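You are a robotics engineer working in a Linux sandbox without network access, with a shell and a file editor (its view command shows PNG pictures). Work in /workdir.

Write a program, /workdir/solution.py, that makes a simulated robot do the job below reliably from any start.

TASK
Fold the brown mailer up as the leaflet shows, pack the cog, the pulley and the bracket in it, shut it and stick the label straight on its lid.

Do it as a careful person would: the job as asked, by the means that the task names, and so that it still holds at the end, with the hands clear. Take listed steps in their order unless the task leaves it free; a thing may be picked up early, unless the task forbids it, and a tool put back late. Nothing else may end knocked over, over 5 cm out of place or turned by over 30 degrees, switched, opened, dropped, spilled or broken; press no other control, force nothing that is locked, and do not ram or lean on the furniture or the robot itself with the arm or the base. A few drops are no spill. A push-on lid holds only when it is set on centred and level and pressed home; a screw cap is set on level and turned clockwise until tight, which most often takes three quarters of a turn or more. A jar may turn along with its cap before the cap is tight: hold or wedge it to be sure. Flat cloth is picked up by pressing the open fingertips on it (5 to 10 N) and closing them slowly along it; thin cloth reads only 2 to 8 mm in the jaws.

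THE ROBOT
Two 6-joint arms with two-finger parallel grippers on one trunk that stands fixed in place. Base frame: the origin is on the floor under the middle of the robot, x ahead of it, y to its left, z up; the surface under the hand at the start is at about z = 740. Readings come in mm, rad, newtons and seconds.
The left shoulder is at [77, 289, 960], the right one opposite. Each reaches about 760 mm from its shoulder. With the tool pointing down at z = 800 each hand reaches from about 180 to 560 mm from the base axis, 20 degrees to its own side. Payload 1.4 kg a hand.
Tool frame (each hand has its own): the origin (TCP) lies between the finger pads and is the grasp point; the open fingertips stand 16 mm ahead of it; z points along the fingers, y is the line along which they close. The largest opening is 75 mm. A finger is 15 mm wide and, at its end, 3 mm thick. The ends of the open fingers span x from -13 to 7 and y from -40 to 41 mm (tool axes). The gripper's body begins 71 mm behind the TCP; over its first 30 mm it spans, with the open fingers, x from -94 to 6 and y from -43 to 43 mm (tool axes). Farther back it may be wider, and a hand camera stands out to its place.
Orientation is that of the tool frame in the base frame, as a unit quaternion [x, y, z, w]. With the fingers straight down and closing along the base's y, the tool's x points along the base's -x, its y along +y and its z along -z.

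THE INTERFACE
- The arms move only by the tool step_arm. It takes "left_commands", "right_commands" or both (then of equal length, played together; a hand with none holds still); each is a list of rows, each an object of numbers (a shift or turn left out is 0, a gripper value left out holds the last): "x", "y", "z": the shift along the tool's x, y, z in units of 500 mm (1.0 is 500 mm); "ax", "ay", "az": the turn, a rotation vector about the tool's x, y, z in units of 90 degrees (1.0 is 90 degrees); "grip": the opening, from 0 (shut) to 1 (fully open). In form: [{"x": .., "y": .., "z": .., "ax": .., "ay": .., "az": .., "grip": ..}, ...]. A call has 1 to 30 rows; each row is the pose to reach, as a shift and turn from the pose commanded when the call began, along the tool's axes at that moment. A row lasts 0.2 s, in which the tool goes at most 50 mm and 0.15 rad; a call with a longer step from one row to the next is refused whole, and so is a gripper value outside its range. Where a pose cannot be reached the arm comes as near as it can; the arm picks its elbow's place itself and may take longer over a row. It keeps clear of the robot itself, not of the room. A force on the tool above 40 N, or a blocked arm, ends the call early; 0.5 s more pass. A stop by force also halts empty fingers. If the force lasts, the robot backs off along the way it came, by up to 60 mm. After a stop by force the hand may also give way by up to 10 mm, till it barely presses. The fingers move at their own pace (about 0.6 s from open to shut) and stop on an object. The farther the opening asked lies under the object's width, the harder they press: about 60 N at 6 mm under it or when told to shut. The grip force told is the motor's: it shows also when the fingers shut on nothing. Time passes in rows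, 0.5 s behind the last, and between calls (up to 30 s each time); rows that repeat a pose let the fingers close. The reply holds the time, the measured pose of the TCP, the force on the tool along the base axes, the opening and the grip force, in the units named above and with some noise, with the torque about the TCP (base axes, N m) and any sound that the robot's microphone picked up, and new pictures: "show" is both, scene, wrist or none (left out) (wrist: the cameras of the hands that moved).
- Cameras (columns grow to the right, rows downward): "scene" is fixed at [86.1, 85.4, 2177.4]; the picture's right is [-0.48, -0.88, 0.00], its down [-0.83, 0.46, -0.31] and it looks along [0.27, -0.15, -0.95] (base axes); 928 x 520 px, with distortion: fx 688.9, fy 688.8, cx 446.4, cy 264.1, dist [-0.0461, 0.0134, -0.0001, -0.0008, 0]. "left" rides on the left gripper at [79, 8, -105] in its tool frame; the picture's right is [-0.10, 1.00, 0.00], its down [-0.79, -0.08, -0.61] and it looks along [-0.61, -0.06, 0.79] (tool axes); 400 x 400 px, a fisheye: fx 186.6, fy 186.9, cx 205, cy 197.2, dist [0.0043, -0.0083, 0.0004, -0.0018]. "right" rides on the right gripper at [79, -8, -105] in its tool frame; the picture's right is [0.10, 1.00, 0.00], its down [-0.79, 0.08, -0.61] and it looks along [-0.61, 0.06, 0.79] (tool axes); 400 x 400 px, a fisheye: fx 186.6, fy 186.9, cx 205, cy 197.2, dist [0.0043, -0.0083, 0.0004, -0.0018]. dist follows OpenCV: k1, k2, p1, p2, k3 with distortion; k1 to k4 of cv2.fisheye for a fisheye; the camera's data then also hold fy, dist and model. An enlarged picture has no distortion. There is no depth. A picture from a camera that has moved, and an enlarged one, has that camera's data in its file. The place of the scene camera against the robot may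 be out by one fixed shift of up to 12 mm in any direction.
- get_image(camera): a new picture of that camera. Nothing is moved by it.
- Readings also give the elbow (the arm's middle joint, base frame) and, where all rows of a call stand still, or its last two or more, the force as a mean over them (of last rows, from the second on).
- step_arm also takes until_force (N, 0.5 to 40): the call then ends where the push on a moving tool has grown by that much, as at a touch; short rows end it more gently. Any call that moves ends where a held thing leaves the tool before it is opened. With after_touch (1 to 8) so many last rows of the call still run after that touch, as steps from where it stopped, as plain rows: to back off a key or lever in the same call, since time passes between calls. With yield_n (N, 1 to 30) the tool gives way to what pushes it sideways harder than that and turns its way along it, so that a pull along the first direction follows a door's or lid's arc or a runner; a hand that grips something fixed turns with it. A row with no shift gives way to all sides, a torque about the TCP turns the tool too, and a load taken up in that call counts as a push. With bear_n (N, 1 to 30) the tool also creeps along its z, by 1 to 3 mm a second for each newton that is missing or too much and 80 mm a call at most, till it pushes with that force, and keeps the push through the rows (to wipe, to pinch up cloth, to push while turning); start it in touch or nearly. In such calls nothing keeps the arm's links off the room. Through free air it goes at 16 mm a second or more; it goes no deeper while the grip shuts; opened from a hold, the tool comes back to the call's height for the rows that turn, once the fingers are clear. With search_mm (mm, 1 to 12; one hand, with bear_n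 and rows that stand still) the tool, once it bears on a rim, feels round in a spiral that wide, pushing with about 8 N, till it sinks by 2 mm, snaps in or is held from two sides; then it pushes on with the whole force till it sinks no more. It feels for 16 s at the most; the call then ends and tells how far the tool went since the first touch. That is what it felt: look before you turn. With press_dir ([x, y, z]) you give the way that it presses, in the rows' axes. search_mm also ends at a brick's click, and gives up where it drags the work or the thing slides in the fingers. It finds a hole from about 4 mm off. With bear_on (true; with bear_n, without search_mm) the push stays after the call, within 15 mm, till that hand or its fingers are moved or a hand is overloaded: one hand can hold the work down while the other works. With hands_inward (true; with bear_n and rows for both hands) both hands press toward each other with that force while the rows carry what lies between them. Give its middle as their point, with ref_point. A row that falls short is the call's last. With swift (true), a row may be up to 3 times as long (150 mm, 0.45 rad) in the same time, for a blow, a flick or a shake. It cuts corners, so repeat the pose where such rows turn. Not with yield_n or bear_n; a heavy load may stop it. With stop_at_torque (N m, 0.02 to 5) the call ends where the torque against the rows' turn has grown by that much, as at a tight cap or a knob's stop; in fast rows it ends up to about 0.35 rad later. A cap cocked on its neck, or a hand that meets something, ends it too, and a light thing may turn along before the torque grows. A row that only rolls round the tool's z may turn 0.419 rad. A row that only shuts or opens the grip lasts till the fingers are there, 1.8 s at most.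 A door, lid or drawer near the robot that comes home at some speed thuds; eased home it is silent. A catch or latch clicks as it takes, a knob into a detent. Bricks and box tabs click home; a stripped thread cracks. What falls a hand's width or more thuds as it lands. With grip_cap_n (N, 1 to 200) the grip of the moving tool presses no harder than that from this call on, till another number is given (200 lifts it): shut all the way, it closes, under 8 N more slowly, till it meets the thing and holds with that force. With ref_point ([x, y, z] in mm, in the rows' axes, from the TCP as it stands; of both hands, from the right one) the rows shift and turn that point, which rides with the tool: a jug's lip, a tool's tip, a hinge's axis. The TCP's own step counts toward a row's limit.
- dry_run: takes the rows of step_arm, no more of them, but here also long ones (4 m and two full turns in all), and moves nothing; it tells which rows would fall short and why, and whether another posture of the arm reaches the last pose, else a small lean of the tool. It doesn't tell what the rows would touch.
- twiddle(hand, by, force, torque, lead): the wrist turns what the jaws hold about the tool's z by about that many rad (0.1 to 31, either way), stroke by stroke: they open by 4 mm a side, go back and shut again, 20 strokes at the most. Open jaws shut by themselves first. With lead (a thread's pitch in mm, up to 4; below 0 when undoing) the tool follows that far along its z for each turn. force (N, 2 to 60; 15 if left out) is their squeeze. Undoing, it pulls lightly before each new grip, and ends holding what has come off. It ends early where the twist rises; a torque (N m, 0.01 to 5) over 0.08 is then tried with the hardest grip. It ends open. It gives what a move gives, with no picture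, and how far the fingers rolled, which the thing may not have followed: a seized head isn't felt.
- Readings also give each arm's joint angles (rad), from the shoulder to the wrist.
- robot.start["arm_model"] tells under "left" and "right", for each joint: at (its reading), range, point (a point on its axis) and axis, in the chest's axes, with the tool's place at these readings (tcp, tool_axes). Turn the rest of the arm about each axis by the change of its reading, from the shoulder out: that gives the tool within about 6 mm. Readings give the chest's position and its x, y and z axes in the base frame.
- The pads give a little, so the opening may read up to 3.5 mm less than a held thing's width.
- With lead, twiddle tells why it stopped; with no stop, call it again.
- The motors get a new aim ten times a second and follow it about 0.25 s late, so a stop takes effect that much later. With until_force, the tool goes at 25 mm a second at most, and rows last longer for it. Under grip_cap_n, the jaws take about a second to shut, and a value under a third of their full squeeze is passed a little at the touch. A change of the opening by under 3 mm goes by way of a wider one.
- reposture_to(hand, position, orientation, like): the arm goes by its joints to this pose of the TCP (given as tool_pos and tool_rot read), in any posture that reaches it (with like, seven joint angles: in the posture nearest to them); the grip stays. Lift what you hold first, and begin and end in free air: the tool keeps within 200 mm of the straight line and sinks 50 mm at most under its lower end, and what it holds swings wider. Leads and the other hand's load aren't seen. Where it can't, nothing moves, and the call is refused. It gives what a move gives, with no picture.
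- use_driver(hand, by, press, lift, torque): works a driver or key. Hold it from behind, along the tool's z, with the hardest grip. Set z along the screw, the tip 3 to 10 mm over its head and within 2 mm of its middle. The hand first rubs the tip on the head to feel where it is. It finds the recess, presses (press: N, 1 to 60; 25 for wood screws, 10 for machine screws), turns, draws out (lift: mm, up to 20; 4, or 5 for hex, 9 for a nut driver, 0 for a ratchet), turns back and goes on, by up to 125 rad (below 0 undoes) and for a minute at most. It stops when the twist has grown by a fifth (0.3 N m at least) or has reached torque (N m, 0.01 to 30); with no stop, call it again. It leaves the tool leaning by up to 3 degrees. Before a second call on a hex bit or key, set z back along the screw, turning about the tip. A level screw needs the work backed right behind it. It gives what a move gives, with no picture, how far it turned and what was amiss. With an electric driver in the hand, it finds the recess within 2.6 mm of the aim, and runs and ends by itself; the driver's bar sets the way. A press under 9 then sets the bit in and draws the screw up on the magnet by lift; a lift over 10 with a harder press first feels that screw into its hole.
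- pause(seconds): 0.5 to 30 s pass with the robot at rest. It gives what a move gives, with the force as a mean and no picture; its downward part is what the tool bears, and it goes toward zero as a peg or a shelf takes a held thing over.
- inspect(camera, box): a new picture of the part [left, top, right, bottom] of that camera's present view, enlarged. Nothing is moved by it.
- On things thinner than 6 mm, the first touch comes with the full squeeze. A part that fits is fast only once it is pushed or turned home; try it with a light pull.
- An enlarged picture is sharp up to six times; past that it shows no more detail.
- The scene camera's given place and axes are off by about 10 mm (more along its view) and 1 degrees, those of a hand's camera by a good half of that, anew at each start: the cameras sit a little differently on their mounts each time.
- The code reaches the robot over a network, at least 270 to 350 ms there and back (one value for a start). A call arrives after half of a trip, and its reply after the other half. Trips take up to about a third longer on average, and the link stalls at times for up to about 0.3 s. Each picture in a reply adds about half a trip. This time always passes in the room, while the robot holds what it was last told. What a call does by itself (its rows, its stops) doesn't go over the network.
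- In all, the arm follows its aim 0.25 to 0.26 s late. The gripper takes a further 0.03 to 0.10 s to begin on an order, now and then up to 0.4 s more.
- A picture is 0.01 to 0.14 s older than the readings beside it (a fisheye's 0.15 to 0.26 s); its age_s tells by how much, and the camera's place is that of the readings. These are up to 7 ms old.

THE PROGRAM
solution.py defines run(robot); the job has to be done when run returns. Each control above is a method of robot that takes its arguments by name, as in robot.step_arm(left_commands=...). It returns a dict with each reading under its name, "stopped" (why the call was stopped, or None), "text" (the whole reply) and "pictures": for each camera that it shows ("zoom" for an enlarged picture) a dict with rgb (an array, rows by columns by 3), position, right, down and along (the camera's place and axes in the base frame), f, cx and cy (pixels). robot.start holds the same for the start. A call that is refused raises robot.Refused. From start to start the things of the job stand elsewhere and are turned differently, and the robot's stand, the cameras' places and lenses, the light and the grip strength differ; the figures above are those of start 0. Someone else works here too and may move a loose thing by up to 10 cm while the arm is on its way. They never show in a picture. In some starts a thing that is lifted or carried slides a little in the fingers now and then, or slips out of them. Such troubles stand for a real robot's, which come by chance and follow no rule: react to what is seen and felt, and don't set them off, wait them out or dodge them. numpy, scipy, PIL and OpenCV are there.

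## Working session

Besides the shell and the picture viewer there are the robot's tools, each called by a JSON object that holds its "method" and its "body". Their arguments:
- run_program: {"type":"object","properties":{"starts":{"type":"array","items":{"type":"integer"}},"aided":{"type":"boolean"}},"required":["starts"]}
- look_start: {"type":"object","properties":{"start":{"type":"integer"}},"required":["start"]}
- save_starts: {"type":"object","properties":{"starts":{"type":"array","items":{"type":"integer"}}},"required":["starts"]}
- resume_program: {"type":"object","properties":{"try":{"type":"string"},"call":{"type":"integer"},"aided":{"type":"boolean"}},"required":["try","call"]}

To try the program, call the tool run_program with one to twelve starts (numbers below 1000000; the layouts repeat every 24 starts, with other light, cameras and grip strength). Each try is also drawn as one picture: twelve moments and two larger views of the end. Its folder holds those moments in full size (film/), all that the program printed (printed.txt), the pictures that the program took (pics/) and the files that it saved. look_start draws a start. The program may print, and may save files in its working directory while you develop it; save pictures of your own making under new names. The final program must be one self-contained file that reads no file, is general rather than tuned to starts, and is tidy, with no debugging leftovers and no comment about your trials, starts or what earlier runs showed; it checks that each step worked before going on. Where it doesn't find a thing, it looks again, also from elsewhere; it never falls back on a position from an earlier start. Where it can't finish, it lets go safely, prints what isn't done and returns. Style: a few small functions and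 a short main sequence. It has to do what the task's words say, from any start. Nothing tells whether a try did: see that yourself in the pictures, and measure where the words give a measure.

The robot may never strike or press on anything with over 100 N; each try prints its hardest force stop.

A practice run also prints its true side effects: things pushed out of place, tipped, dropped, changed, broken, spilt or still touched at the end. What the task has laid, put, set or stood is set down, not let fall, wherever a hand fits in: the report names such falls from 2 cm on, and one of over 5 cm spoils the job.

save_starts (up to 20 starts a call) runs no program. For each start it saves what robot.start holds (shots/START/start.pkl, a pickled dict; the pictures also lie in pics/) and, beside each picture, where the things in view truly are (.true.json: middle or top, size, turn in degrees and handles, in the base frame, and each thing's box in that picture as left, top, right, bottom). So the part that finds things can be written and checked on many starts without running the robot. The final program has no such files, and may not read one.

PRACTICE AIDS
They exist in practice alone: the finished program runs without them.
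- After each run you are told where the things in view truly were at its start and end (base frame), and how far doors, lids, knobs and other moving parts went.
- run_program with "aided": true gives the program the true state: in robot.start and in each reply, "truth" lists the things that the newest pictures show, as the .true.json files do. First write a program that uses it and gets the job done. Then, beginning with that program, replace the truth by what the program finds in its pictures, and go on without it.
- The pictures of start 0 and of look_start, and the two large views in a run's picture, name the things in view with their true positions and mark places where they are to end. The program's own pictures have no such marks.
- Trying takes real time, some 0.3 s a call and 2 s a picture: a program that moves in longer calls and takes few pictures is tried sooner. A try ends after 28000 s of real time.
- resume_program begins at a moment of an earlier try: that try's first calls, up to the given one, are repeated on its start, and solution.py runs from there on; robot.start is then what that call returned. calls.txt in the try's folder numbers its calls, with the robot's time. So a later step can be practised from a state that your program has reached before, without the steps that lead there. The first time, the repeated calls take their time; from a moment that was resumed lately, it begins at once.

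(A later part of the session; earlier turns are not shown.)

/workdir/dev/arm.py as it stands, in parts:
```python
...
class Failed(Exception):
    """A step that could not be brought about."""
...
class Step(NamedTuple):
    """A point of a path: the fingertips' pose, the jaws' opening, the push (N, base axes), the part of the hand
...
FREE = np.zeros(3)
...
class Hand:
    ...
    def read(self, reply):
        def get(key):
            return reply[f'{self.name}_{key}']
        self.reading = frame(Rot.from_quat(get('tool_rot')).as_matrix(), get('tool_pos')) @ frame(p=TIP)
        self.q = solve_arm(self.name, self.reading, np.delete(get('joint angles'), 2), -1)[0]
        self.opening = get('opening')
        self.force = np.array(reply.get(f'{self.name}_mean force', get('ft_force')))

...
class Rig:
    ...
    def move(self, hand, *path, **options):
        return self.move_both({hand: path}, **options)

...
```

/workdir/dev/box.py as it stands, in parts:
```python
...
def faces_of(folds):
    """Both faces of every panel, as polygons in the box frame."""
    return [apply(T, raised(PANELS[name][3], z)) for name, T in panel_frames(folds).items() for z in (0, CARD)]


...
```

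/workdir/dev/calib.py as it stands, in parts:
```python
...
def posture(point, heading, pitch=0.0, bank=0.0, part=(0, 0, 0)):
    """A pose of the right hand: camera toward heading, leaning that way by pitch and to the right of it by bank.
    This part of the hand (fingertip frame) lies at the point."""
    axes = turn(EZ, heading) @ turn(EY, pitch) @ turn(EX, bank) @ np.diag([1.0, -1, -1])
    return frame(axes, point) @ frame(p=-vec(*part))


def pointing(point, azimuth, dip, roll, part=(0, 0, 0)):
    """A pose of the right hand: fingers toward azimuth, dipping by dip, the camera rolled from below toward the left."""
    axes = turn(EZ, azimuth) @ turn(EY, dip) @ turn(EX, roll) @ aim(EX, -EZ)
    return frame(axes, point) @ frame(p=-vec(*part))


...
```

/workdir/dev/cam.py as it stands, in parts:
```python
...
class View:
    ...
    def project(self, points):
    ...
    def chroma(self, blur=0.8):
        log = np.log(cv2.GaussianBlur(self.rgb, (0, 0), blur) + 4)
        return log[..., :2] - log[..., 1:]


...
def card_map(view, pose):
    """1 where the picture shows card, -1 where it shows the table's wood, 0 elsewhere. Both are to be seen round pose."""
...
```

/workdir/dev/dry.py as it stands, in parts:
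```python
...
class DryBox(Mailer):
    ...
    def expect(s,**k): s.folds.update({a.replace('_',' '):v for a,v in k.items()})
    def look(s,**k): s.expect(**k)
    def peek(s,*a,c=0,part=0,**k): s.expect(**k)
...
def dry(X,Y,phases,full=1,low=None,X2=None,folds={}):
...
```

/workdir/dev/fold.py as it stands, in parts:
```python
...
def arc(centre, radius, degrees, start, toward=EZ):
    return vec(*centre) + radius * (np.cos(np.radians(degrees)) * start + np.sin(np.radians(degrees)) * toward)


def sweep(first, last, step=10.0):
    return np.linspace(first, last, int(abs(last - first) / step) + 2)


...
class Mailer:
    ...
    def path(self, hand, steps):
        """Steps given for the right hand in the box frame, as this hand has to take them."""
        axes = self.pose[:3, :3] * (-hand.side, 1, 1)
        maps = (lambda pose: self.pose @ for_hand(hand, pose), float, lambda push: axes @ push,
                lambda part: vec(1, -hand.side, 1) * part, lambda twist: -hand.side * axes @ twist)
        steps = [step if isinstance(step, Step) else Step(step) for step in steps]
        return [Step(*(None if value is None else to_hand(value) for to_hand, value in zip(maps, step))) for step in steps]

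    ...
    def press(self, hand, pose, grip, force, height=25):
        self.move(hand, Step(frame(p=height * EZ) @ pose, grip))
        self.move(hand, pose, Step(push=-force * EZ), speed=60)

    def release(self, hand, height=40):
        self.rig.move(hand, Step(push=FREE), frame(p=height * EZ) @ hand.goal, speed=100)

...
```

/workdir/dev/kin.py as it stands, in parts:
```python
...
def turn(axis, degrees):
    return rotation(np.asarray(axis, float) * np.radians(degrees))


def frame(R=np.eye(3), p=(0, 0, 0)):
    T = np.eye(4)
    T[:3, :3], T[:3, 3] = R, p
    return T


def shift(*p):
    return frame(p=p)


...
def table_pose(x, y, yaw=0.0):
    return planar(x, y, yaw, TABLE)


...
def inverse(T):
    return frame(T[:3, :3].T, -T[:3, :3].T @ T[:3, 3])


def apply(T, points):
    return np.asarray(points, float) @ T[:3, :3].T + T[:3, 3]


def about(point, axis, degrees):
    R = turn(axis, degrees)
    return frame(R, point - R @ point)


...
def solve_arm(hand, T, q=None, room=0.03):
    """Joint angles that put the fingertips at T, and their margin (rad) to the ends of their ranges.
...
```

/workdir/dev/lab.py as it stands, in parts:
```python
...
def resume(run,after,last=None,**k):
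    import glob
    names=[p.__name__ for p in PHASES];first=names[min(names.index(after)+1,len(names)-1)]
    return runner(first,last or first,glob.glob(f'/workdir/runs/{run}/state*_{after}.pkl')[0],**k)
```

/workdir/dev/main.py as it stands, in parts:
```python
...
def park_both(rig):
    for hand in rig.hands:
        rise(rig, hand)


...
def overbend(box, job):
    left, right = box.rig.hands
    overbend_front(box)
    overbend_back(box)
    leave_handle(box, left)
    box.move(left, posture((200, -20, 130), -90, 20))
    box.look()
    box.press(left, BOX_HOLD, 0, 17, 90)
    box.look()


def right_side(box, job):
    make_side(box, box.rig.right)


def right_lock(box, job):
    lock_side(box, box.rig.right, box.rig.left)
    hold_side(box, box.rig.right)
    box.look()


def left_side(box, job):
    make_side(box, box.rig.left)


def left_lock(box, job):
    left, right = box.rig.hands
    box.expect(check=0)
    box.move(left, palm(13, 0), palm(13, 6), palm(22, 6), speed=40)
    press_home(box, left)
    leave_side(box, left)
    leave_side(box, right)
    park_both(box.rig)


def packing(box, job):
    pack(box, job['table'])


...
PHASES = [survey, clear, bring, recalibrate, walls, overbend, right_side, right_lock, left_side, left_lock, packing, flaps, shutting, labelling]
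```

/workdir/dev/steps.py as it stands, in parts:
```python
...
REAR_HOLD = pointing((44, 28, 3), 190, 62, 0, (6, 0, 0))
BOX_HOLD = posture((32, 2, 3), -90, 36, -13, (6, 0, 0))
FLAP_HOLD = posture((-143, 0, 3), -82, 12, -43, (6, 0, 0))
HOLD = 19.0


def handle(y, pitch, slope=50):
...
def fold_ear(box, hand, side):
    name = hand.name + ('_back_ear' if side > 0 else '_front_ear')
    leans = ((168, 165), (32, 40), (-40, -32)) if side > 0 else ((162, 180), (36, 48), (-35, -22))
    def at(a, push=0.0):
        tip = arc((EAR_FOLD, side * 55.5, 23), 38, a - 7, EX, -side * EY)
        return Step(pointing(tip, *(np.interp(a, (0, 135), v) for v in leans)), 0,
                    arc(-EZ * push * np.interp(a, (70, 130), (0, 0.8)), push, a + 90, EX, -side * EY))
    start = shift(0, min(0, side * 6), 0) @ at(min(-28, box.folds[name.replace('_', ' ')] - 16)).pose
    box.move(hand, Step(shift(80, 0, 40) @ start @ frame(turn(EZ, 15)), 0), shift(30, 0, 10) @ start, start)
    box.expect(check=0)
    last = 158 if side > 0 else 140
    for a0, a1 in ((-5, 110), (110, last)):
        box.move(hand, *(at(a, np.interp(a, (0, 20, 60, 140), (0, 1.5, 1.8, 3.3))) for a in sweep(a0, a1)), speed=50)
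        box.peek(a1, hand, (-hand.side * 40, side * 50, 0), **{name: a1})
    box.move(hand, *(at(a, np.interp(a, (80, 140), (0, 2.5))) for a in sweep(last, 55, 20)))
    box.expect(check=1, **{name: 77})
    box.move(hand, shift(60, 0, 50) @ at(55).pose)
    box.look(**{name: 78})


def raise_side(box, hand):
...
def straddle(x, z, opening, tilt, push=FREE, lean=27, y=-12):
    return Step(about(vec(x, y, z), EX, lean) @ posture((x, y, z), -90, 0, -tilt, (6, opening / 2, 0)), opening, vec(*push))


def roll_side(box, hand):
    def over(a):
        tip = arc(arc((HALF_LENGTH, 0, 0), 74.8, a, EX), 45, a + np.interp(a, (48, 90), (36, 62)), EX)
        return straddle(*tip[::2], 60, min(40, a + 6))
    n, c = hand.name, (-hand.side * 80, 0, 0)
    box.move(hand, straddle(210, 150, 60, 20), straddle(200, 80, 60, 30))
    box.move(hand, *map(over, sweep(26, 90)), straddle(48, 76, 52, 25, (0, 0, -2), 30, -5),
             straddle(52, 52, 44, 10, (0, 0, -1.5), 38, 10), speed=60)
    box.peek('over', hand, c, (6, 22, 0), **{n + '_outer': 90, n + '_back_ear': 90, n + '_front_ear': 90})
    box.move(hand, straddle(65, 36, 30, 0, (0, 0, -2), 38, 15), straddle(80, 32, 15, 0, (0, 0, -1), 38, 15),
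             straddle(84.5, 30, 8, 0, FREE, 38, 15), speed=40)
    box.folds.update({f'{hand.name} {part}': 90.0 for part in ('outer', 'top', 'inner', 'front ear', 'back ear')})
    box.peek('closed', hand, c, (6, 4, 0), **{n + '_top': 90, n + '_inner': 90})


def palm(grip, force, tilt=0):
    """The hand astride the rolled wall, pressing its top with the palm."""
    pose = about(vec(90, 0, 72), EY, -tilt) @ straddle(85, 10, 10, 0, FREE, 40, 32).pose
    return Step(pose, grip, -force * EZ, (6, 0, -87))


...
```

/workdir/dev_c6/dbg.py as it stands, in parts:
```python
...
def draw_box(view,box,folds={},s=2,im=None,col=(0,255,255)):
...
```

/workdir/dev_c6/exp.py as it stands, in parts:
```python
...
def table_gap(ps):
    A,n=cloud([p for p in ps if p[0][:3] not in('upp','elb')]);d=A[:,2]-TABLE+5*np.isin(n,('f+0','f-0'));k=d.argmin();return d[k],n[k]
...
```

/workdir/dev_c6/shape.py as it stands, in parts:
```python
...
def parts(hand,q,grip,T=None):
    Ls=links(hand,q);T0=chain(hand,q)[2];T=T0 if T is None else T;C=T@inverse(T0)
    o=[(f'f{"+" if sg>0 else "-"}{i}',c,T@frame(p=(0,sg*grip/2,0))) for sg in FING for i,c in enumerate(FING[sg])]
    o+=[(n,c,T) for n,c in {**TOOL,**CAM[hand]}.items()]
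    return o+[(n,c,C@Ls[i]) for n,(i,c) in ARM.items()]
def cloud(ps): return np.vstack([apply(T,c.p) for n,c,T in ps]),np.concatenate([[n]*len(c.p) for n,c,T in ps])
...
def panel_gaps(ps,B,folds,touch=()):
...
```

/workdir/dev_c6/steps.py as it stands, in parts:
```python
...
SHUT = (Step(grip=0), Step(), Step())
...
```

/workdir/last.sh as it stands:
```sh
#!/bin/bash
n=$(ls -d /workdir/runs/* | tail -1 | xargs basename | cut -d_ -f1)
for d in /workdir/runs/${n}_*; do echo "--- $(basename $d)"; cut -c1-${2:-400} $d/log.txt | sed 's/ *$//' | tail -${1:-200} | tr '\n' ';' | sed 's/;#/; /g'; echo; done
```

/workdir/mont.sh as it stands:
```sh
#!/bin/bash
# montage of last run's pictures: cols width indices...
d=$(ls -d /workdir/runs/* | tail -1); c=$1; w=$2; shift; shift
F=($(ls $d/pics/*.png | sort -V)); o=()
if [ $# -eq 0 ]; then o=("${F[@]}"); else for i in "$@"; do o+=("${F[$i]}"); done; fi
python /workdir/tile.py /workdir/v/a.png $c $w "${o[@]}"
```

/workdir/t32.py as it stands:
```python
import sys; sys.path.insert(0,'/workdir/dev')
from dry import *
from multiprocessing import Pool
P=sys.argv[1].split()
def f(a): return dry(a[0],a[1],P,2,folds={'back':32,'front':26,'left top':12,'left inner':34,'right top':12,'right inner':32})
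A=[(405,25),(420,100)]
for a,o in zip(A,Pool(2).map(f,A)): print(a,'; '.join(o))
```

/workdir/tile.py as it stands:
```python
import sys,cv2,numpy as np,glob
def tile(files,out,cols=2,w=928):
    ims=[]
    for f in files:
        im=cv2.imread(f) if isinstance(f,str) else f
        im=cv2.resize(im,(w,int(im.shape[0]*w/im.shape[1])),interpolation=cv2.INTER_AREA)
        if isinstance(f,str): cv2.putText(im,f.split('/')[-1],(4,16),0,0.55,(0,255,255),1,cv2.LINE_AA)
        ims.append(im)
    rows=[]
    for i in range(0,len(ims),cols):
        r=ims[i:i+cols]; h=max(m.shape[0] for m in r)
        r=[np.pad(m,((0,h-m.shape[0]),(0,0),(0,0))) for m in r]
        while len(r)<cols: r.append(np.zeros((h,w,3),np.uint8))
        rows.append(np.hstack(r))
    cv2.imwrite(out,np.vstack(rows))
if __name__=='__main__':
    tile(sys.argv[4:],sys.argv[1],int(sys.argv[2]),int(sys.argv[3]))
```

{"method": "resume_program", "body": {"try": "081_start3", "call": 315, "aided": true}}

```text
start 3: the program ran to its end; ended at 605 s after 15 calls; force stops 0; side effects: post box right side is still touched; post box right inner is still touched; post box right roll is still touched; picture: runs/083_start3/film.png
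truly, at the start (base frame, mm): brown mailer middle [515.0, 59.0, 741.0], turned 132.0 degrees; cog middle [479.0, 294.0, 748.0], turned 91.0 degrees; brown mailer inside top [512.0, 56.0, 743.0], turned 132.0 degrees; pulley middle [322.0, 489.0, 748.0], turned 100.0 degrees; bracket middle [592.0, 302.0, 748.0], turned 154.0 degrees; label middle [358.0, -309.0, 815.0], turned -75.0 degrees; brown mailer right lid wing middle [318.0, 24.0, 741.0], turned to 0.0 degrees (shut 90.0, open 0.0); brown mailer tuck flap middle [330.0, -109.0, 741.0], turned to -0.0 degrees (shut 90.0, open 0.0); brown mailer lid middle [390.0, -55.0, 741.0], turned to -0.0 degrees (shut 90.0, open 0.0); brown mailer right inner wall middle [380.0, 208.0, 741.0], turned to -0.0 degrees (shut 90.0, open 0.0); brown mailer right back ear middle [377.0, 86.0, 741.0], turned to 0.0 degrees (shut 90.0, open 0.0); brown mailer right wall top middle [404.0, 181.0, 741.0], turned to -0.0 degrees (shut 90.0, open 0.0); brown mailer back wall middle [452.0, 1.0, 741.0], turned to -0.0 degrees (shut 90.0, open 0.0); brown mailer right outer wall middle [429.0, 153.0, 741.0], turned to -0.0 degrees (shut 90.0, open 0.0); brown mailer left lid wing middle [462.0, -134.0, 741.0], turned to 0.0 degrees (shut 90.0, open 0.0); brown mailer right front ear middle [501.0, 199.0, 741.0], turned to -0.0 degrees (shut 90.0, open 0.0)
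truly, at the end (base frame, mm): brown mailer middle [438.0, 84.0, 742.0], turned -99.0 degrees; cog middle [470.0, 451.0, 748.0], turned 111.0 degrees; bracket middle [628.0, 356.0, 748.0], turned -110.0 degrees; label middle [358.0, -309.0, 815.0], turned -75.0 degrees; brown mailer right outer wall middle [423.0, -8.0, 776.0], turned to 90.2 degrees (shut 90.0, open 0.0); brown mailer right inner wall middle [425.0, 4.0, 782.0], turned to 120.4 degrees (shut 90.0, open 0.0); brown mailer right back ear middle [464.0, -11.0, 780.0], turned to 89.8 degrees (shut 90.0, open 0.0); brown mailer right wall top middle [424.0, -5.0, 812.0], turned to 47.9 degrees (shut 90.0, open 0.0); brown mailer right front ear middle [388.0, 1.0, 778.0], turned to 89.8 degrees (shut 90.0, open 0.0); brown mailer back wall middle [499.0, 75.0, 774.0], turned to 71.3 degrees (shut 90.0, open 0.0); brown mailer front wall middle [379.0, 93.0, 775.0], turned to 77.2 degrees (shut 90.0, open 0.0); brown mailer right lid wing middle [509.0, -35.0, 853.0], turned to 0.8 degrees (shut 90.0, open 0.0); brown mailer left front ear middle [390.0, 204.0, 772.0], turned to -18.2 degrees (shut 90.0, open 0.0); brown mailer lid middle [526.0, 70.0, 854.0], turned to 0.4 degrees (shut 90.0, open 0.0); brown mailer left outer wall middle [457.0, 210.0, 742.0], turned to -0.0 degrees (shut 90.0, open 0.0); brown mailer left back ear middle [519.0, 185.0, 772.0], turned to -6.7 degrees (shut 90.0, open 0.0)
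truly, parts that move: brown mailer right lid wing turns from 90 (shut) to 0 (open) degrees: 0 at the start, 0 to 0.8 on the way, 0.8 at the end; brown mailer tuck flap turns from 90 (shut) to 0 (open) degrees: -0 at the start, -0 to -0 on the way, -0 at the end; brown mailer lid turns from 90 (shut) to 0 (open) degrees: -0 at the start, -0 to 1.2 on the way, 0.4 at the end; brown mailer right inner wall turns from 90 (shut) to 0 (open) degrees: -0 at the start, -0 to 126.1 on the way, 120.4 at the end; brown mailer right back ear turns from 90 (shut) to 0 (open) degrees: 0 at the start, 0 to 89.9 on the way, 89.8 at the end; brown mailer right wall top turns from 90 (shut) to 0 (open) degrees: -0 at the start, -0 to 52.8 on the way, 47.9 at the end; brown mailer back wall turns from 90 (shut) to 0 (open) degrees: -0 at the start, -0 to 72.1 on the way, 71.3 at the end; brown mailer right outer wall turns from 90 (shut) to 0 (open) degrees: -0 at the start, -0 to 90.5 on the way, 90.2 at the end
```

```bash
cd /workdir; ./last.sh; ./mont.sh 4 380
```

```text
--- 083_start3
#319 x RI=120 RT=47 X=418 Y=90  !RI-30 !RT+43; 323  . 2 22 -55 56 | 23 -71 51 | F 1 -3 2 | 0.0 X=424 Y=87 Z=2 yaw=-91; 325  . 4 22 -55 56 | 25 -62 52 | F 1 -6 1 | 0.0 X=431 yaw=-95; 327  . 6 22 -55 56 | 27 -51 52 | F 0 -8 -0 | 0.0 RI=121 X=437 Y=84 front=77 yaw=-99; 330 x   !RI-30 !RT+42; 330 FAIL File "solution.py", line 21, in x fold:46 move arm:166 move arm:171 move_both arm:123 plan arm.Failed: the left arm cannot reach [444. 282. 895.] [-0.35  0.94  1.16  1.51  0.57 -0.24];
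```

View /workdir/v/a.png

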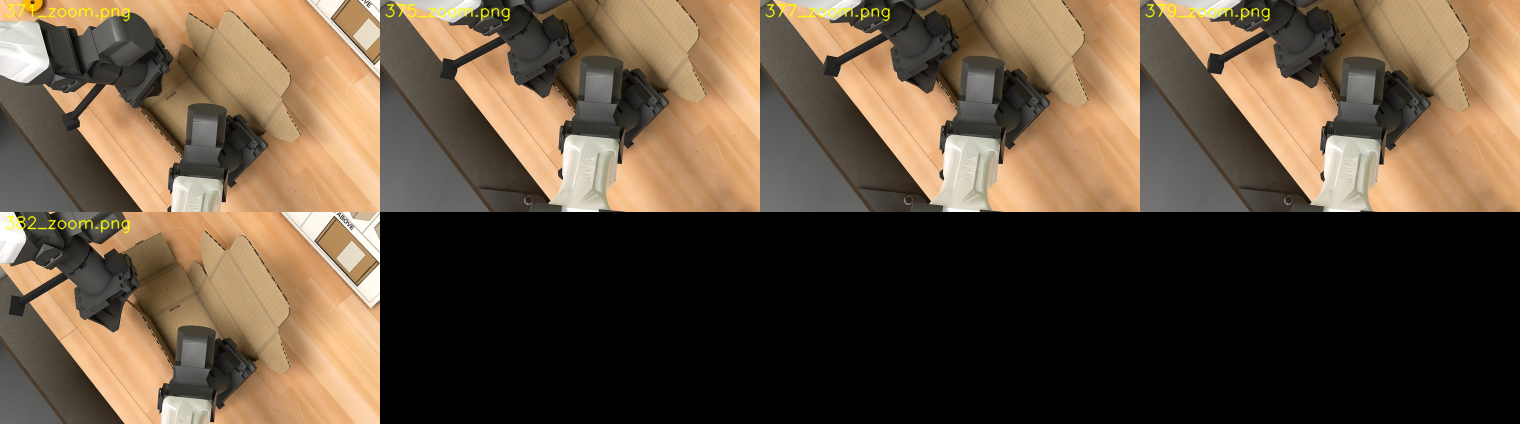

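```bash
cd /workdir; cp -r dev dev_c8a; python - <<'E'
s=open('dev/steps.py').read()
a=s.index("def roll_side")
s=s[:a]+'''def palm(opening, force):
    """The hand astride the rolled wall, pressing its top with the palm."""
    x = min(90, 98 - opening / 2)
    return Step(straddle(x, 10, 0, 0, FREE, 42, 19).pose, opening, -force * EZ, (6, x - 90, -87))


def roll_side(box, hand):
    def over(a):
        tip = arc(arc((HALF_LENGTH, 0, 0), 74.8, a, EX), 45, a + np.interp(a, (48, 90), (36, 62)), EX)
        return straddle(*tip[::2], 60, min(40, a + 6))
    n, c = hand.name, (-hand.side * 80, 0, 0)
    box.move(hand, straddle(210, 150, 60, 20), straddle(200, 80, 60, 30))
    box.move(hand, *map(over, sweep(26, 90)), straddle(48, 76, 52, 25, (0, 0, -2), 30, -5),
             straddle(50, 52, 46, 10, (0, 0, -1.5), 38, 10), speed=60)
    box.peek('over', hand, c, (6, 22, 0), **{n + '_outer': 90, n + '_back_ear': 90, n + '_front_ear': 90})
    box.move(hand, straddle(52, 30, 46, 0, (0, 0, -2), 40, 18), palm(46, 1), palm(46, 6), speed=40)
    box.folds.update({f'{hand.name} {part}': a for part, a in zip(SIDE_PANELS, (90, 35, 110, 90, 90))})
    box.peek('astride', hand, c, (6, 0, 0))


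def front_hold(height, angle=90):
    return about(vec(0, -HALF_DEPTH, CARD / 2), EX, 90 - angle) @ posture((55, -HALF_DEPTH, height), 0, 33, 0, (6, 0, 0))


def hold_front(box, hand):
    """Pinch the front wall upright and bear down on it."""
    box.move(hand, Step(shift(50, 0, 0) @ front_hold(130, 84), 44), front_hold(90, 84))
    box.move(hand, front_hold(42, 84), Step(front_hold(42, 86), 8), *SHUT, Step(front_hold(42), None, -13 * EZ), speed=80)


def leave_front(box, hand):
    box.move(hand, Step(push=FREE), Step(grip=26), Step(), front_hold(90, 85), speed=80)
    box.move(hand, shift(110, 0, 0) @ front_hold(150))


def behind_lid(a, push=0.0):
    return Step(pointing(arc((52, HALF_DEPTH + 3, 1), 185, a, EY), 170, 25, 100, (6, 0, 0)), 0, -push * EY)


def hold_back(box, hand):
    box.move(hand, Step(shift(140, -130, 60) @ behind_lid(55).pose, 0), shift(110, 0, 0) @ behind_lid(55).pose, behind_lid(57))
    box.expect(check=0)
    box.move(hand, behind_lid(75, 0.2), behind_lid(92, 0.6), speed=60)
    box.peek('back', hand, (0, 70, 0), (6, 0, 0))


def leave_back(box, hand):
    box.move(hand, behind_lid(65), shift(110, 0, 20) @ behind_lid(65).pose, shift(140, -130, 60) @ behind_lid(55).pose)
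    box.expect(check=1, back=83)


def press_home(box, hand):
    """Squeeze the rolled wall shut and press it down till its tab clicks into the floor."""
    c = (-hand.side * 80, 0, 0)
    clicks = box.rig.clicks
    box.move(hand, palm(hand.grip, 2), palm(10, 2), palm(12, 13), speed=40)
    box.peek('closed', hand, c, (6, 0, 0))
    for force, opening in ((20, 12), (24, 10), (27, 12), (27, 10)):
        if box.rig.clicks == clicks:
            box.move(hand, palm(6, force), Step(), Step(), palm(opening, force), Step(), Step(), speed=40)
            box.peek(force, hand, c, (6, 0, 0))
    box.move(hand, palm(14, 6), speed=80)
    return box.rig.clicks > clicks


def lock_side(box, hand, helper):
    """The tab only goes in while the front and back walls stand upright, so the helper holds them in turn."""
    for hold, leave, opening in 2 * ((hold_back, leave_back, 46), (hold_front, leave_front, 20)):
        box.move(hand, palm(opening, 6), speed=60)
        box.look()
        hold(box, helper)
        locked = press_home(box, hand)
        leave(box, helper)
        if locked:
            box.folds.update({f'{hand.name} {part}': 90.0 for part in SIDE_PANELS})
            return
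    raise Failed(f'the {hand.name} wall does not lock')


def leave_side(box, hand):
    box.move(hand, palm(24, 0), straddle(75, 30, 30, 0, FREE, 38, 8), straddle(75, 100, 30, 0, FREE, 35, -20), speed=80)
    box.move(hand, straddle(180, 160, 30, 0, FREE, 20, -60))


def make_side(box, hand, helper):
    hold_front(box, helper)
    box.look(front=90)
    fold_ear(box, hand, 1)
    fold_ear(box, hand, -1)
    raise_side(box, hand)
    roll_side(box, hand)
    leave_front(box, helper)
'''
s=s.replace("BOX_HOLD = posture((32, 2, 3), -90, 36, -13, (6, 0, 0))\n","")
s=s.replace("HOLD = 19.0\n","HOLD = 19.0\nSIDE_PANELS = ('outer', 'top', 'inner', 'front ear', 'back ear')\n")
open('dev/steps.py','w').write(s)
s=open('dev/main.py').read()
a=s.index("    box.press(left, BOX_HOLD");b=s.index("def packing")
s=s[:a]+'''

def right_side(box, job):
    make_side(box, box.rig.right, box.rig.left)


def right_lock(box, job):
    lock_side(box, box.rig.right, box.rig.left)
    leave_side(box, box.rig.right)
    box.look(front=86, back=88)


def left_side(box, job):
    make_side(box, box.rig.left, box.rig.right)


def left_lock(box, job):
    lock_side(box, box.rig.left, box.rig.right)
    leave_side(box, box.rig.left)
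    park_both(box.rig)
    box.look(front=88, back=88)


'''+s[b:]
open('dev/main.py','w').write(s)
s=open('dev/dry.py').read()
s=s.replace("        key=f'","        self.clicks+=1\n        key=f'")
open('dev/dry.py','w').write(s)
E
python t32.py "overbend right_side right_lock left_side left_lock"
```

```text
(405, 25) overbend_front:143 arms 2 f-2 body; overbend_front:143 arms 0 f-3 body; overbend_front:145 arms 2 f-2 body; fold_ear:160 card -1 r:body~right inner; leave_side:268 card -0 r:body~right top; fold_ear:160 card -1 l:body~left inner; leave_side:268 card -1 l:body~left top
(420, 100) overbend_front:143 arms 2 f-2 body; overbend_front:143 arms 0 f-3 body; overbend_front:145 arms 2 f-2 body; fold_ear:160 card -1 r:body~right inner; hold_back:228 margin 0.03; leave_back:235 margin 0.03; leave_side:268 card -0 r:body~right top; fold_ear:160 card -1 l:body~left wing, margin 0.03; fold_ear:164 margin 0.03; fold_ear:168 margin 0.03; fold_ear:160 margin 0.03; fold_ear:168 margin 0.03; leave_side:268 card -1 l:body~left top
```

```bash
cd /workdir; cat > t35.py <<'E'
import sys; sys.path.insert(0,'/workdir/dev')
from dry import *
F={'back':80,'front':90,'right top':12,'right inner':32}
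B=table_pose(405,0,-90)
for side,e0 in ((1,-8),(-1,-20)):
  for leans in ([((168, 165), (32, 40), (-40, -32)),((168, 165), (34, 40), (-30, -32))] if side > 0 else [((162, 180), (36, 48), (-35, -22)),((155, 180), (42, 48), (-25, -22)),((150, 180), (46, 48), (-15, -22))]):
    def at(a):
        tip = arc((EAR_FOLD, side * 55.5, 23), 38, a - 7, EX, -side * EY)
        return pointing(tip, *(np.interp(a, (0, 135), v) for v in leans))
    start = shift(0, min(0, side * 6), 0) @ at(min(-28,e0-16))
    print(side,leans)
    for n,T in (('far',shift(80, 0, 40) @ start @ frame(turn(EZ, 15))),('far2',shift(45, 0, 60) @ start @ frame(turn(EZ, 15))),('near',shift(30, 0, 10) @ start),('start',start),('-5',at(-5)),('30',at(30)),('exit',shift(60,0,50)@at(55))):
        ms=[solve_arm('right',table_pose(X,Y,-90)@T)[1] for X,Y in ((405,25),(405,-25),(405,-100),(420,100))]
        q=solve_arm('right',B@T)[0];ps=parts('right',q,0,B@T)
        e=e0 if n[0] in 'fns' else 75 if n=='exit' else float(n)
        g=sorted(panel_gaps([p for p in ps if p[0][:3] not in('f+0','f-0')],B,{**F,'right back ear' if side>0 else 'right front ear':e})+[table_gap(ps)])[:2]
        A=apply(inverse(B),cloud(ps)[0]);A=A[A[:,2]<85]
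        print('  ',n,np.round(ms,2),[(round(d),k) for d,k in g],A[A[:,0].argmax()].round() if len(A) else '')
E
python t35.py
```

```text
1 ((168, 165), (32, 40), (-40, -32))
   far [ 0.42  0.18 -0.07  0.64] [(29, 'f+1~right inner'), (49, np.str_('cam'))] [371.  80.  62.]
   far2 [0.57 0.35 0.01 0.68] [(28, 'f-1~right wing'), (69, np.str_('cam'))] [336.  80.  82.]
   near [ 0.37  0.15 -0.09  0.61] [(2, 'f+2~right inner'), (21, 'f-1~right back ear')] [319. 103.  43.]
   start [ 0.48  0.29 -0.02  0.69] [(-1, 'f-1~right back ear'), (-1, 'body~right inner')] [289. 103.  33.]
   -5 [ 0.47  0.27 -0.04  0.69] [(-1, 'body~right inner'), (2, 'f-1~right back ear')] [295.  89.  33.]
   30 [ 0.54  0.33 -0.01  0.75] [(0, 'f-1~right back ear'), (1, 'body~right inner')] [293.  62.  36.]
   exit [ 0.38  0.14 -0.12  0.65] [(33, 'f+1~right inner'), (73, np.str_('f+0'))] [336.  47.  83.]
1 ((168, 165), (34, 40), (-30, -32))
   far [0.59 0.38 0.05 0.67] [(29, 'f+1~right inner'), (50, np.str_('cam'))] [372.  85.  68.]
   far2 [0.62 0.53 0.2  0.71] [(28, 'f+1~right wing'), (70, np.str_('cam'))] [336.  72.  85.]
   near [0.54 0.33 0.01 0.74] [(5, 'body~right inner'), (17, 'f-2~right wing')] [321.  88.  40.]
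   start [0.64 0.46 0.13 0.78] [(-1, 'f+1~right back ear'), (0, 'body~right wing')] [291.  88.  30.]
   -5 [0.63 0.44 0.09 0.78] [(-1, 'f-1~right back ear'), (4, 'body~right inner')] [297.  74.  30.]
   30 [0.66 0.47 0.11 0.82] [(0, 'f-1~right back ear'), (8, 'body~right inner')] [295.  50.  35.]
   exit [ 0.48  0.25 -0.05  0.74] [(39, 'f+1~right inner'), (73, np.str_('f+0'))] [337.  38.  82.]
-1 ((162, 180), (36, 48), (-35, -22))
   far [ 0.3   0.38 -0.06  0.35] [(57, np.str_('cam'))] [369. -89.  77.]
   far2 [0.3  0.35 0.08 0.42] [(77, np.str_('cam'))] [317. -97.  82.]
   near [ 0.21  0.23 -0.03  0.37] [(30, 'f-1~right front ear'), (33, np.str_('f+0'))] [317. -87.  50.]
   start [0.24 0.21 0.15 0.44] [(15, 'f-1~right front ear'), (23, np.str_('f+0'))] [287. -87.  40.]
   -5 [0.33 0.31 0.11 0.51] [(7, 'f-1~right front ear'), (23, np.str_('f+0'))] [297. -63.  40.]
   30 [0.49 0.48 0.1  0.66] [(11, 'f-1~right front ear'), (23, np.str_('f+0'))] [294. -32.  45.]
   exit [ 0.47  0.21 -0.09  0.74] [(73, np.str_('f+0'))] [325.  -9.  84.]
-1 ((155, 180), (42, 48), (-25, -22))
   far [0.3  0.35 0.34 0.41] [(63, np.str_('f+0'))] [ 360. -124.   85.]
   far2 [0.34 0.35 0.47 0.49] [(83, np.str_('f+0'))] [173. -94.  85.]
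   near [0.25 0.22 0.32 0.44] [(27, 'f-1~right front ear'), (33, np.str_('f+0'))] [ 315. -101.   67.]
   start [0.29 0.22 0.25 0.51] [(17, 'f-1~right front ear'), (23, np.str_('f+0'))] [ 285. -101.   57.]
   -5 [0.36 0.32 0.36 0.57] [(6, 'f-1~right front ear'), (23, np.str_('f+0'))] [294. -77.  57.]
   30 [0.52 0.48 0.44 0.71] [(7, 'f-1~right front ear'), (23, np.str_('f+0'))] [292. -39.  60.]
   exit [0.65 0.46 0.09 0.76] [(73, np.str_('f+0'))] [198. -40.  84.]
-1 ((150, 180), (46, 48), (-15, -22))
   far [0.34 0.36 0.5  0.46] [(64, np.str_('f-0'))] [ 337. -146.   79.]
   far2 [0.39 0.37 0.46 0.55] [(84, np.str_('f-0'))] [173. -88.  84.]
   near [0.3  0.26 0.31 0.51] [(23, 'f-1~right front ear'), (33, np.str_('f+0'))] [ 309. -130.   72.]
   start [0.35 0.27 0.26 0.58] [(18, 'f-1~right front ear'), (23, np.str_('f+0'))] [ 279. -130.   62.]
   -5 [0.42 0.36 0.36 0.64] [(4, 'f-1~right front ear'), (23, np.str_('f+0'))] [ 288. -106.   62.]
   30 [0.55 0.5  0.52 0.75] [(4, 'f-1~right front ear'), (23, np.str_('f+0'))] [290. -62.  64.]
   exit [0.66 0.65 0.3  0.79] [(74, np.str_('f+0'))] [193. -26.  85.]
```

```bash
cd /workdir; python - <<'E'
s=open('dev/steps.py').read()
s=s.replace("((168, 165), (32, 40), (-40, -32)) if side > 0 else ((162, 180), (36, 48), (-35, -22))","((168, 165), (33, 40), (-34, -32)) if side > 0 else ((155, 180), (42, 48), (-25, -22))")
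s=s.replace("Step(shift(80, 0, 40) @ start @ frame(turn(EZ, 15)), 0), shift(30, 0, 10) @ start","Step(shift(45, 0, 66) @ start @ frame(turn(EZ, 15)), 0), shift(22, 0, 12) @ start")
s=s.replace("shift(60, 0, 50) @ at(55).pose","shift(40, 0, 60) @ at(55).pose @ frame(turn(EZ, 12))")
open('dev/steps.py','w').write(s)
E
python - <<'E'
import sys; sys.path.insert(0,'/workdir/dev')
from lab import *
print(open('/workdir/runs/081_start3/calls.txt').read()[-6000:][:1500])
E
cat > solution.py <<'E'
import sys; sys.path.insert(0,'/workdir/dev')
from lab import *
def x(box,job):
    box.release(box.rig.left,110);box.look()
    right_side(box,job)
def y(box,job): right_lock(box,job)
PHASES[6:8]=x,y;x.__name__='right_side';y.__name__='right_lock'
run=resume('081_start3','overbend',last='left_lock',peek=('right_side','right_lock','left_lock','left_side'))
E
```

```text
 s step_arm
98 143.0 s inspect
99 145.4 s step_arm
100 147.5 s step_arm
101 152.0 s step_arm
102 154.3 s step_arm
103 154.6 s inspect
104 157.1 s step_arm
105 159.2 s step_arm
106 163.2 s step_arm
107 165.4 s step_arm
108 165.8 s inspect
109 168.1 s step_arm
110 170.1 s step_arm
111 172.8 s step_arm
112 175.1 s step_arm
113 175.4 s inspect
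114 177.3 s step_arm
115 179.4 s step_arm
116 181.9 s step_arm
117 184.3 s step_arm
118 184.6 s inspect
119 187.1 s step_arm
120 189.0 s reposture_to
121 190.8 s step_arm
122 192.9 s reposture_to
123 193.3 s get_image
124 194.2 s inspect
125 197.1 s step_arm
126 198.9 s reposture_to
127 200.2 s pause
128 200.6 s get_image
129 202.7 s reposture_to
130 204.1 s pause
131 204.4 s get_image
132 206.5 s reposture_to
133 207.8 s pause
134 208.1 s get_image
135 210.1 s reposture_to
136 211.4 s pause
137 211.8 s get_image
138 213.7 s reposture_to
139 215.1 s pause
140 215.4 s get_image
141 217.4 s reposture_to
142 218.7 s pause
143 219.1 s get_image
144 221.2 s reposture_to
145 222.5 s pause
146 222.8 s get_image
147 224.8 s reposture_to
148 226.2 s pause
149 226.5 s get_image
150 228.2 s reposture_to
151 229.6 s pause
152 229.9 s get_image
153 232.2 s reposture_to
154 233.5 s pause
155 233.9 s get_image
156 236.1 s reposture_to
157 237.5 s pause
158 237.8 s get_image
159 239.6 s reposture_to
160 241.0 s pause
161 241.3 s get_image
162 243.7 s reposture_to
163 246.2 s step_arm
164 248.2 s reposture_to
165 249.5 s pause
166 249.8 s get_image
167 252.
```

{"method": "resume_program", "body": {"try": "081_start3", "call": 286, "aided": true}}

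```text
start 3: the program ran to its end; ended at 729 s after 101 calls; force stops 0; side effects: none; picture: runs/084_start3/film.png
truly, at the start (base frame, mm): brown mailer middle [515.0, 59.0, 741.0], turned 132.0 degrees; cog middle [479.0, 294.0, 748.0], turned 91.0 degrees; brown mailer inside top [512.0, 56.0, 743.0], turned 132.0 degrees; pulley middle [322.0, 489.0, 748.0], turned 100.0 degrees; bracket middle [592.0, 302.0, 748.0], turned 154.0 degrees; label middle [358.0, -309.0, 815.0], turned -75.0 degrees; brown mailer right lid wing middle [318.0, 24.0, 741.0], turned to 0.0 degrees (shut 90.0, open 0.0); brown mailer tuck flap middle [330.0, -109.0, 741.0], turned to -0.0 degrees (shut 90.0, open 0.0); brown mailer lid middle [390.0, -55.0, 741.0], turned to -0.0 degrees (shut 90.0, open 0.0); brown mailer right inner wall middle [380.0, 208.0, 741.0], turned to -0.0 degrees (shut 90.0, open 0.0); brown mailer right back ear middle [377.0, 86.0, 741.0], turned to 0.0 degrees (shut 90.0, open 0.0); brown mailer right wall top middle [404.0, 181.0, 741.0], turned to -0.0 degrees (shut 90.0, open 0.0); brown mailer back wall middle [452.0, 1.0, 741.0], turned to -0.0 degrees (shut 90.0, open 0.0); brown mailer right outer wall middle [429.0, 153.0, 741.0], turned to -0.0 degrees (shut 90.0, open 0.0); brown mailer left lid wing middle [462.0, -134.0, 741.0], turned to 0.0 degrees (shut 90.0, open 0.0); brown mailer right front ear middle [501.0, 199.0, 741.0], turned to -0.0 degrees (shut 90.0, open 0.0)
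truly, at the end (base frame, mm): brown mailer middle [382.0, 89.0, 741.0], turned -91.0 degrees; cog middle [470.0, 451.0, 748.0], turned 111.0 degrees; brown mailer inside top [386.0, 89.0, 743.0], turned -91.0 degrees; pulley middle [322.0, 489.0, 748.0], turned 100.0 degrees; bracket middle [628.0, 356.0, 748.0], turned -110.0 degrees; label middle [358.0, -309.0, 815.0], turned -75.0 degrees; label feeder middle [399.0, -298.0, 777.0], turned -75.0 degrees
truly, parts that move: brown mailer right lid wing turns from 90 (shut) to 0 (open) degrees: 0 at the start, -1.4 to 0.9 on the way, -1.1 at the end; brown mailer tuck flap turns from 90 (shut) to 0 (open) degrees: -0 at the start, -0 to 3 on the way, 1.4 at the end; brown mailer lid turns from 90 (shut) to 0 (open) degrees: -0 at the start, -0 to 6.8 on the way, 0.7 at the end; brown mailer right inner wall turns from 90 (shut) to 0 (open) degrees: -0 at the start, -0 to 112.8 on the way, 94.9 at the end; brown mailer right back ear turns from 90 (shut) to 0 (open) degrees: 0 at the start, -19.4 to 151.4 on the way, 89.5 at the end; brown mailer right wall top turns from 90 (shut) to 0 (open) degrees: -0 at the start, -0 to 86.3 on the way, 84.5 at the end; brown mailer back wall turns from 90 (shut) to 0 (open) degrees: -0 at the start, -0 to 145.3 on the way, 89.7 at the end; brown mailer right outer wall turns from 90 (shut) to 0 (open) degrees: -0 at the start, -0 to 89.9 on the way, 89.6 at the end
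```

```bash
cd /workdir; ./last.sh
```

```text
--- 084_start3
#288 x; 291 make_side back=77 front=90  !LT-12; 294  . 110 81 18 23 | 78 17 24 | F 3 -2 2 | 0.0 RBE=111 back=80; 296  . 158 57 37 23 | 62 41 20 | F 2 -1 2 | 0.0 RBE=151 RI=33 back=69; 299 fold_ear RBE=81 RI=30 ERR (-0.8 5.3 -1.1); 302  . 110 81 -18 23 | 82 -23 21 | F 4 -0 3 | 0.0 RFE=124; 304  . 140 64 -28 23 | 65 -32 20 | F 4 1 4 | 0.0 RFE=172; 307 fold_ear RFE=93 ERR (-1.2 1.9 -1) !RFE-15 (141 0); 311  . raised 86 -10 122 | 94 -11 117 | F 6 -3 -2 | 2.2 RBE=85 RI=16 RO=79 RT=10; 313 raise_side RI=26 RT=12 ERR (1.6 6.2 0.2) !LT-13 !back+6 !RFE-15; 316  . over 51 10 52 | 52 6 48 | F 1 0 1 | 45.7 RBE=87 RI=96 RO=85 RT=31; 318  . astride 75 19 10 | 72 18 14 | F -1 -2 12 | 45.9 RBE=89 RI=112 RO=88; 319 left hand OOR: row 10 (row 10: the arm would meet the other arm; short by 13.0 mm and 0.017 rad); 321 == right_side 138s; 323 lock_side RFE=90 front=84; 326  . back 52 48 186 | 53 53 185 | F 1 3 -0 | 0.0 RO=89 RW=-1 X=390 back=87 lid=4 tuck=3 yaw=-87; 328  . closed 90 19 10 | 82 19 12 | F -2 1 10 | 11.9 RI=109 RT=69 X=386 Y=98 Z=4 lid=3 tilt=2 tuck=2; 329 heard: click; 330  . 20 90 19 10 | 85 17 7 | F -1 -0 18 | 11.7 RI=94 RT=86 Z=6; 335 right_lock LI=32 X=384 Y=88 Z=0 lid=0 tilt=0; 335 == right_lock 179s; 338 make_side X=382 front=90  !front+42 (144 0.1); 341  . 110 81 18 23 | 79 21 24 | F 1 -2 -1 | 0.0 LBE=115 LW=-3 Y=86; 343  . 158 57 37 23 | 65 40 18 | F 2 1 -1 | 0.0 LBE=159 back=85; 346 fold_ear LBE=84 LI=33 LW=-2  !front+43 (133 0); 349  . 110 81 -18 23 | 83 -23 21 | F 5 -0 1 | 0.0 LFE=128; 351  . 140 64 -28 23 | 65 -31 21 | F 2 5 1 | 0.0 LFE=172; 354 fold_ear LFE=94  !front+42 !LFE-16 (136 0); 358  . raised 86 -10 122 | 92 -9 118 | F 2 -1 -1 | 2.2 LI=15 LO=82 LT=6; 360 raise_side LI=28 LT=9  !front+42 (123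 0); 363  . over 51 10 52 | 52 6 48 | F -1 1 2 | 44.5 LBE=89 LI=102 LO=89 LT=25; 365  . astride 75 19 10 | 75 19 16 | F 1 -4 12 | 45.7 LFE=90 LI=119 LO=88; 367 == left_side 331s; 369 lock_side  ERR (0.1 6.3 -0.3) !back+6 !front+43 !lid-5 (100 0); 372  . back 52 48 186 | 51 47 184 | F 0 1 1 | 0.0 back=90; 374  . closed 90 19 10 | 85 21 14 | F -2 1 12 | 11.9 LI=121 LO=90 LT=56 X=385 Y=81 Z=3 lid=3 yaw=-89; 376  . 20 90 19 10 | 87 20 12 | F -1 1 16 | 11.5 LI=109 LT=70 tilt=2; 377 heard: click; 378  . 24 90 19 10 | 90 17 8 | F -0 -0 21 | 10.1 LI=86 LT=94 Z=5; 387 left_lock RT=84 X=382 Y=89 Z=0 lid=1 tilt=0 yaw=-91 ERR (-9.8 6 0.3) (124 0.1); 387 == left_lock 385s;
```

```bash
cd /workdir; cat > lk.py <<'E'
import sys; sys.path.insert(0,'/workdir/dev')
from lab import *
import glob
def load(p):
    who,v,prior,T,tf,pose,folds=pickle.load(open(p,'rb'));v.rgb=np.float32(cv2.imdecode(v.rgb,1));return who,v,prior,T,tf,pose,folds
def crop(v,im,pose,folds,w,s=1):
    px=v.project(apply(pose,np.vstack(faces_of(folds))))*s;c=(px.min(0)+px.max(0))/2;r=np.ptp(px,axis=0).max()/2+15
    return cv2.resize(cv2.getRectSubPix(im,(int(2*r),)*2,tuple(c)),(w,w),interpolation=cv2.INTER_AREA)
def sheet(ims,cols):
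    ims=ims+[ims[0]*0]*(-len(ims)%cols);cv2.imwrite('/workdir/v/a.png',np.vstack([np.hstack(ims[i:i+cols]) for i in range(0,len(ims),cols)]))
if __name__=='__main__':
    ims=[]
    for n in sys.argv[3:]:
        who,v,prior,T,tf,pose,folds=load(f'runs/{sys.argv[1]}/look{n}.pkl')
        ims+=[crop(v,im,pose,folds,int(sys.argv[2])) for im in (np.uint8(v.rgb[...,::-1]).copy(),draw_box(v,pose,folds,1))]
    sheet(ims[::2]+ims[1::2],len(ims)//2)
E
python lk.py 084_start3 440 299 335 387
```

```text
(no output)
```

View /workdir/v/a.png

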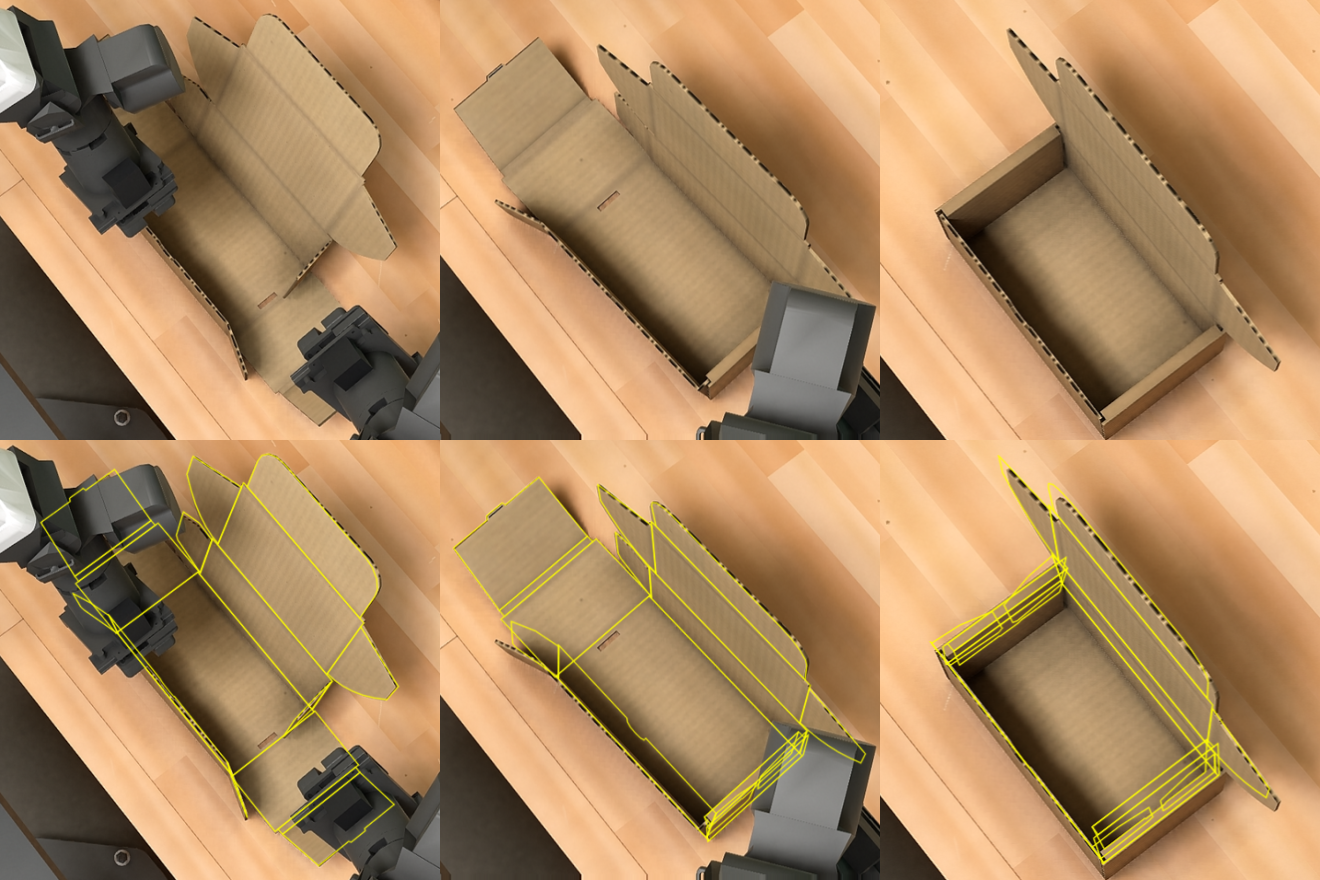

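```bash
cd /workdir; cat > t36.py <<'E'
from lk import *
ims=[]
for n in (299,335,387):
    who,v,prior,T,tf,pose,folds=load(f'runs/084_start3/look{n}.pkl')
    c=card_map(v,pose);red,yel=np.moveaxis(v.chroma(),-1,0);hue=red-.6*yel
    L=np.log(cv2.GaussianBlur(v.rgb,(0,0),1.0)+10);gx=cv2.Sobel(L,-1,1,0)/8;gy=cv2.Sobel(L,-1,0,1)/8;g=np.sqrt((gx**2+gy**2).sum(-1))
    print(v.rgb.shape,v.focal,np.linalg.norm(v.pose[:3,3]-pose[:3,3]))
    for a in (c*127+127,cv2.applyColorMap(np.uint8(np.clip((hue+.1)*800,0,255)),cv2.COLORMAP_TURBO),g*2000):
        a=np.uint8(np.clip(a,0,255));ims.append(crop(v,a if a.ndim==3 else cv2.merge([a]*3),pose,folds,380))
sheet(ims[::3]+ims[1::3]+ims[2::3],3)
E
python t36.py
```

```text
(518, 928, 3) [1178.8 1178.8] 1083.7719199570045
(518, 928, 3) [1491.4 1491.4] 1080.6417388324442
(518, 928, 3) [1503.8 1503.8] 1083.972541330448
```

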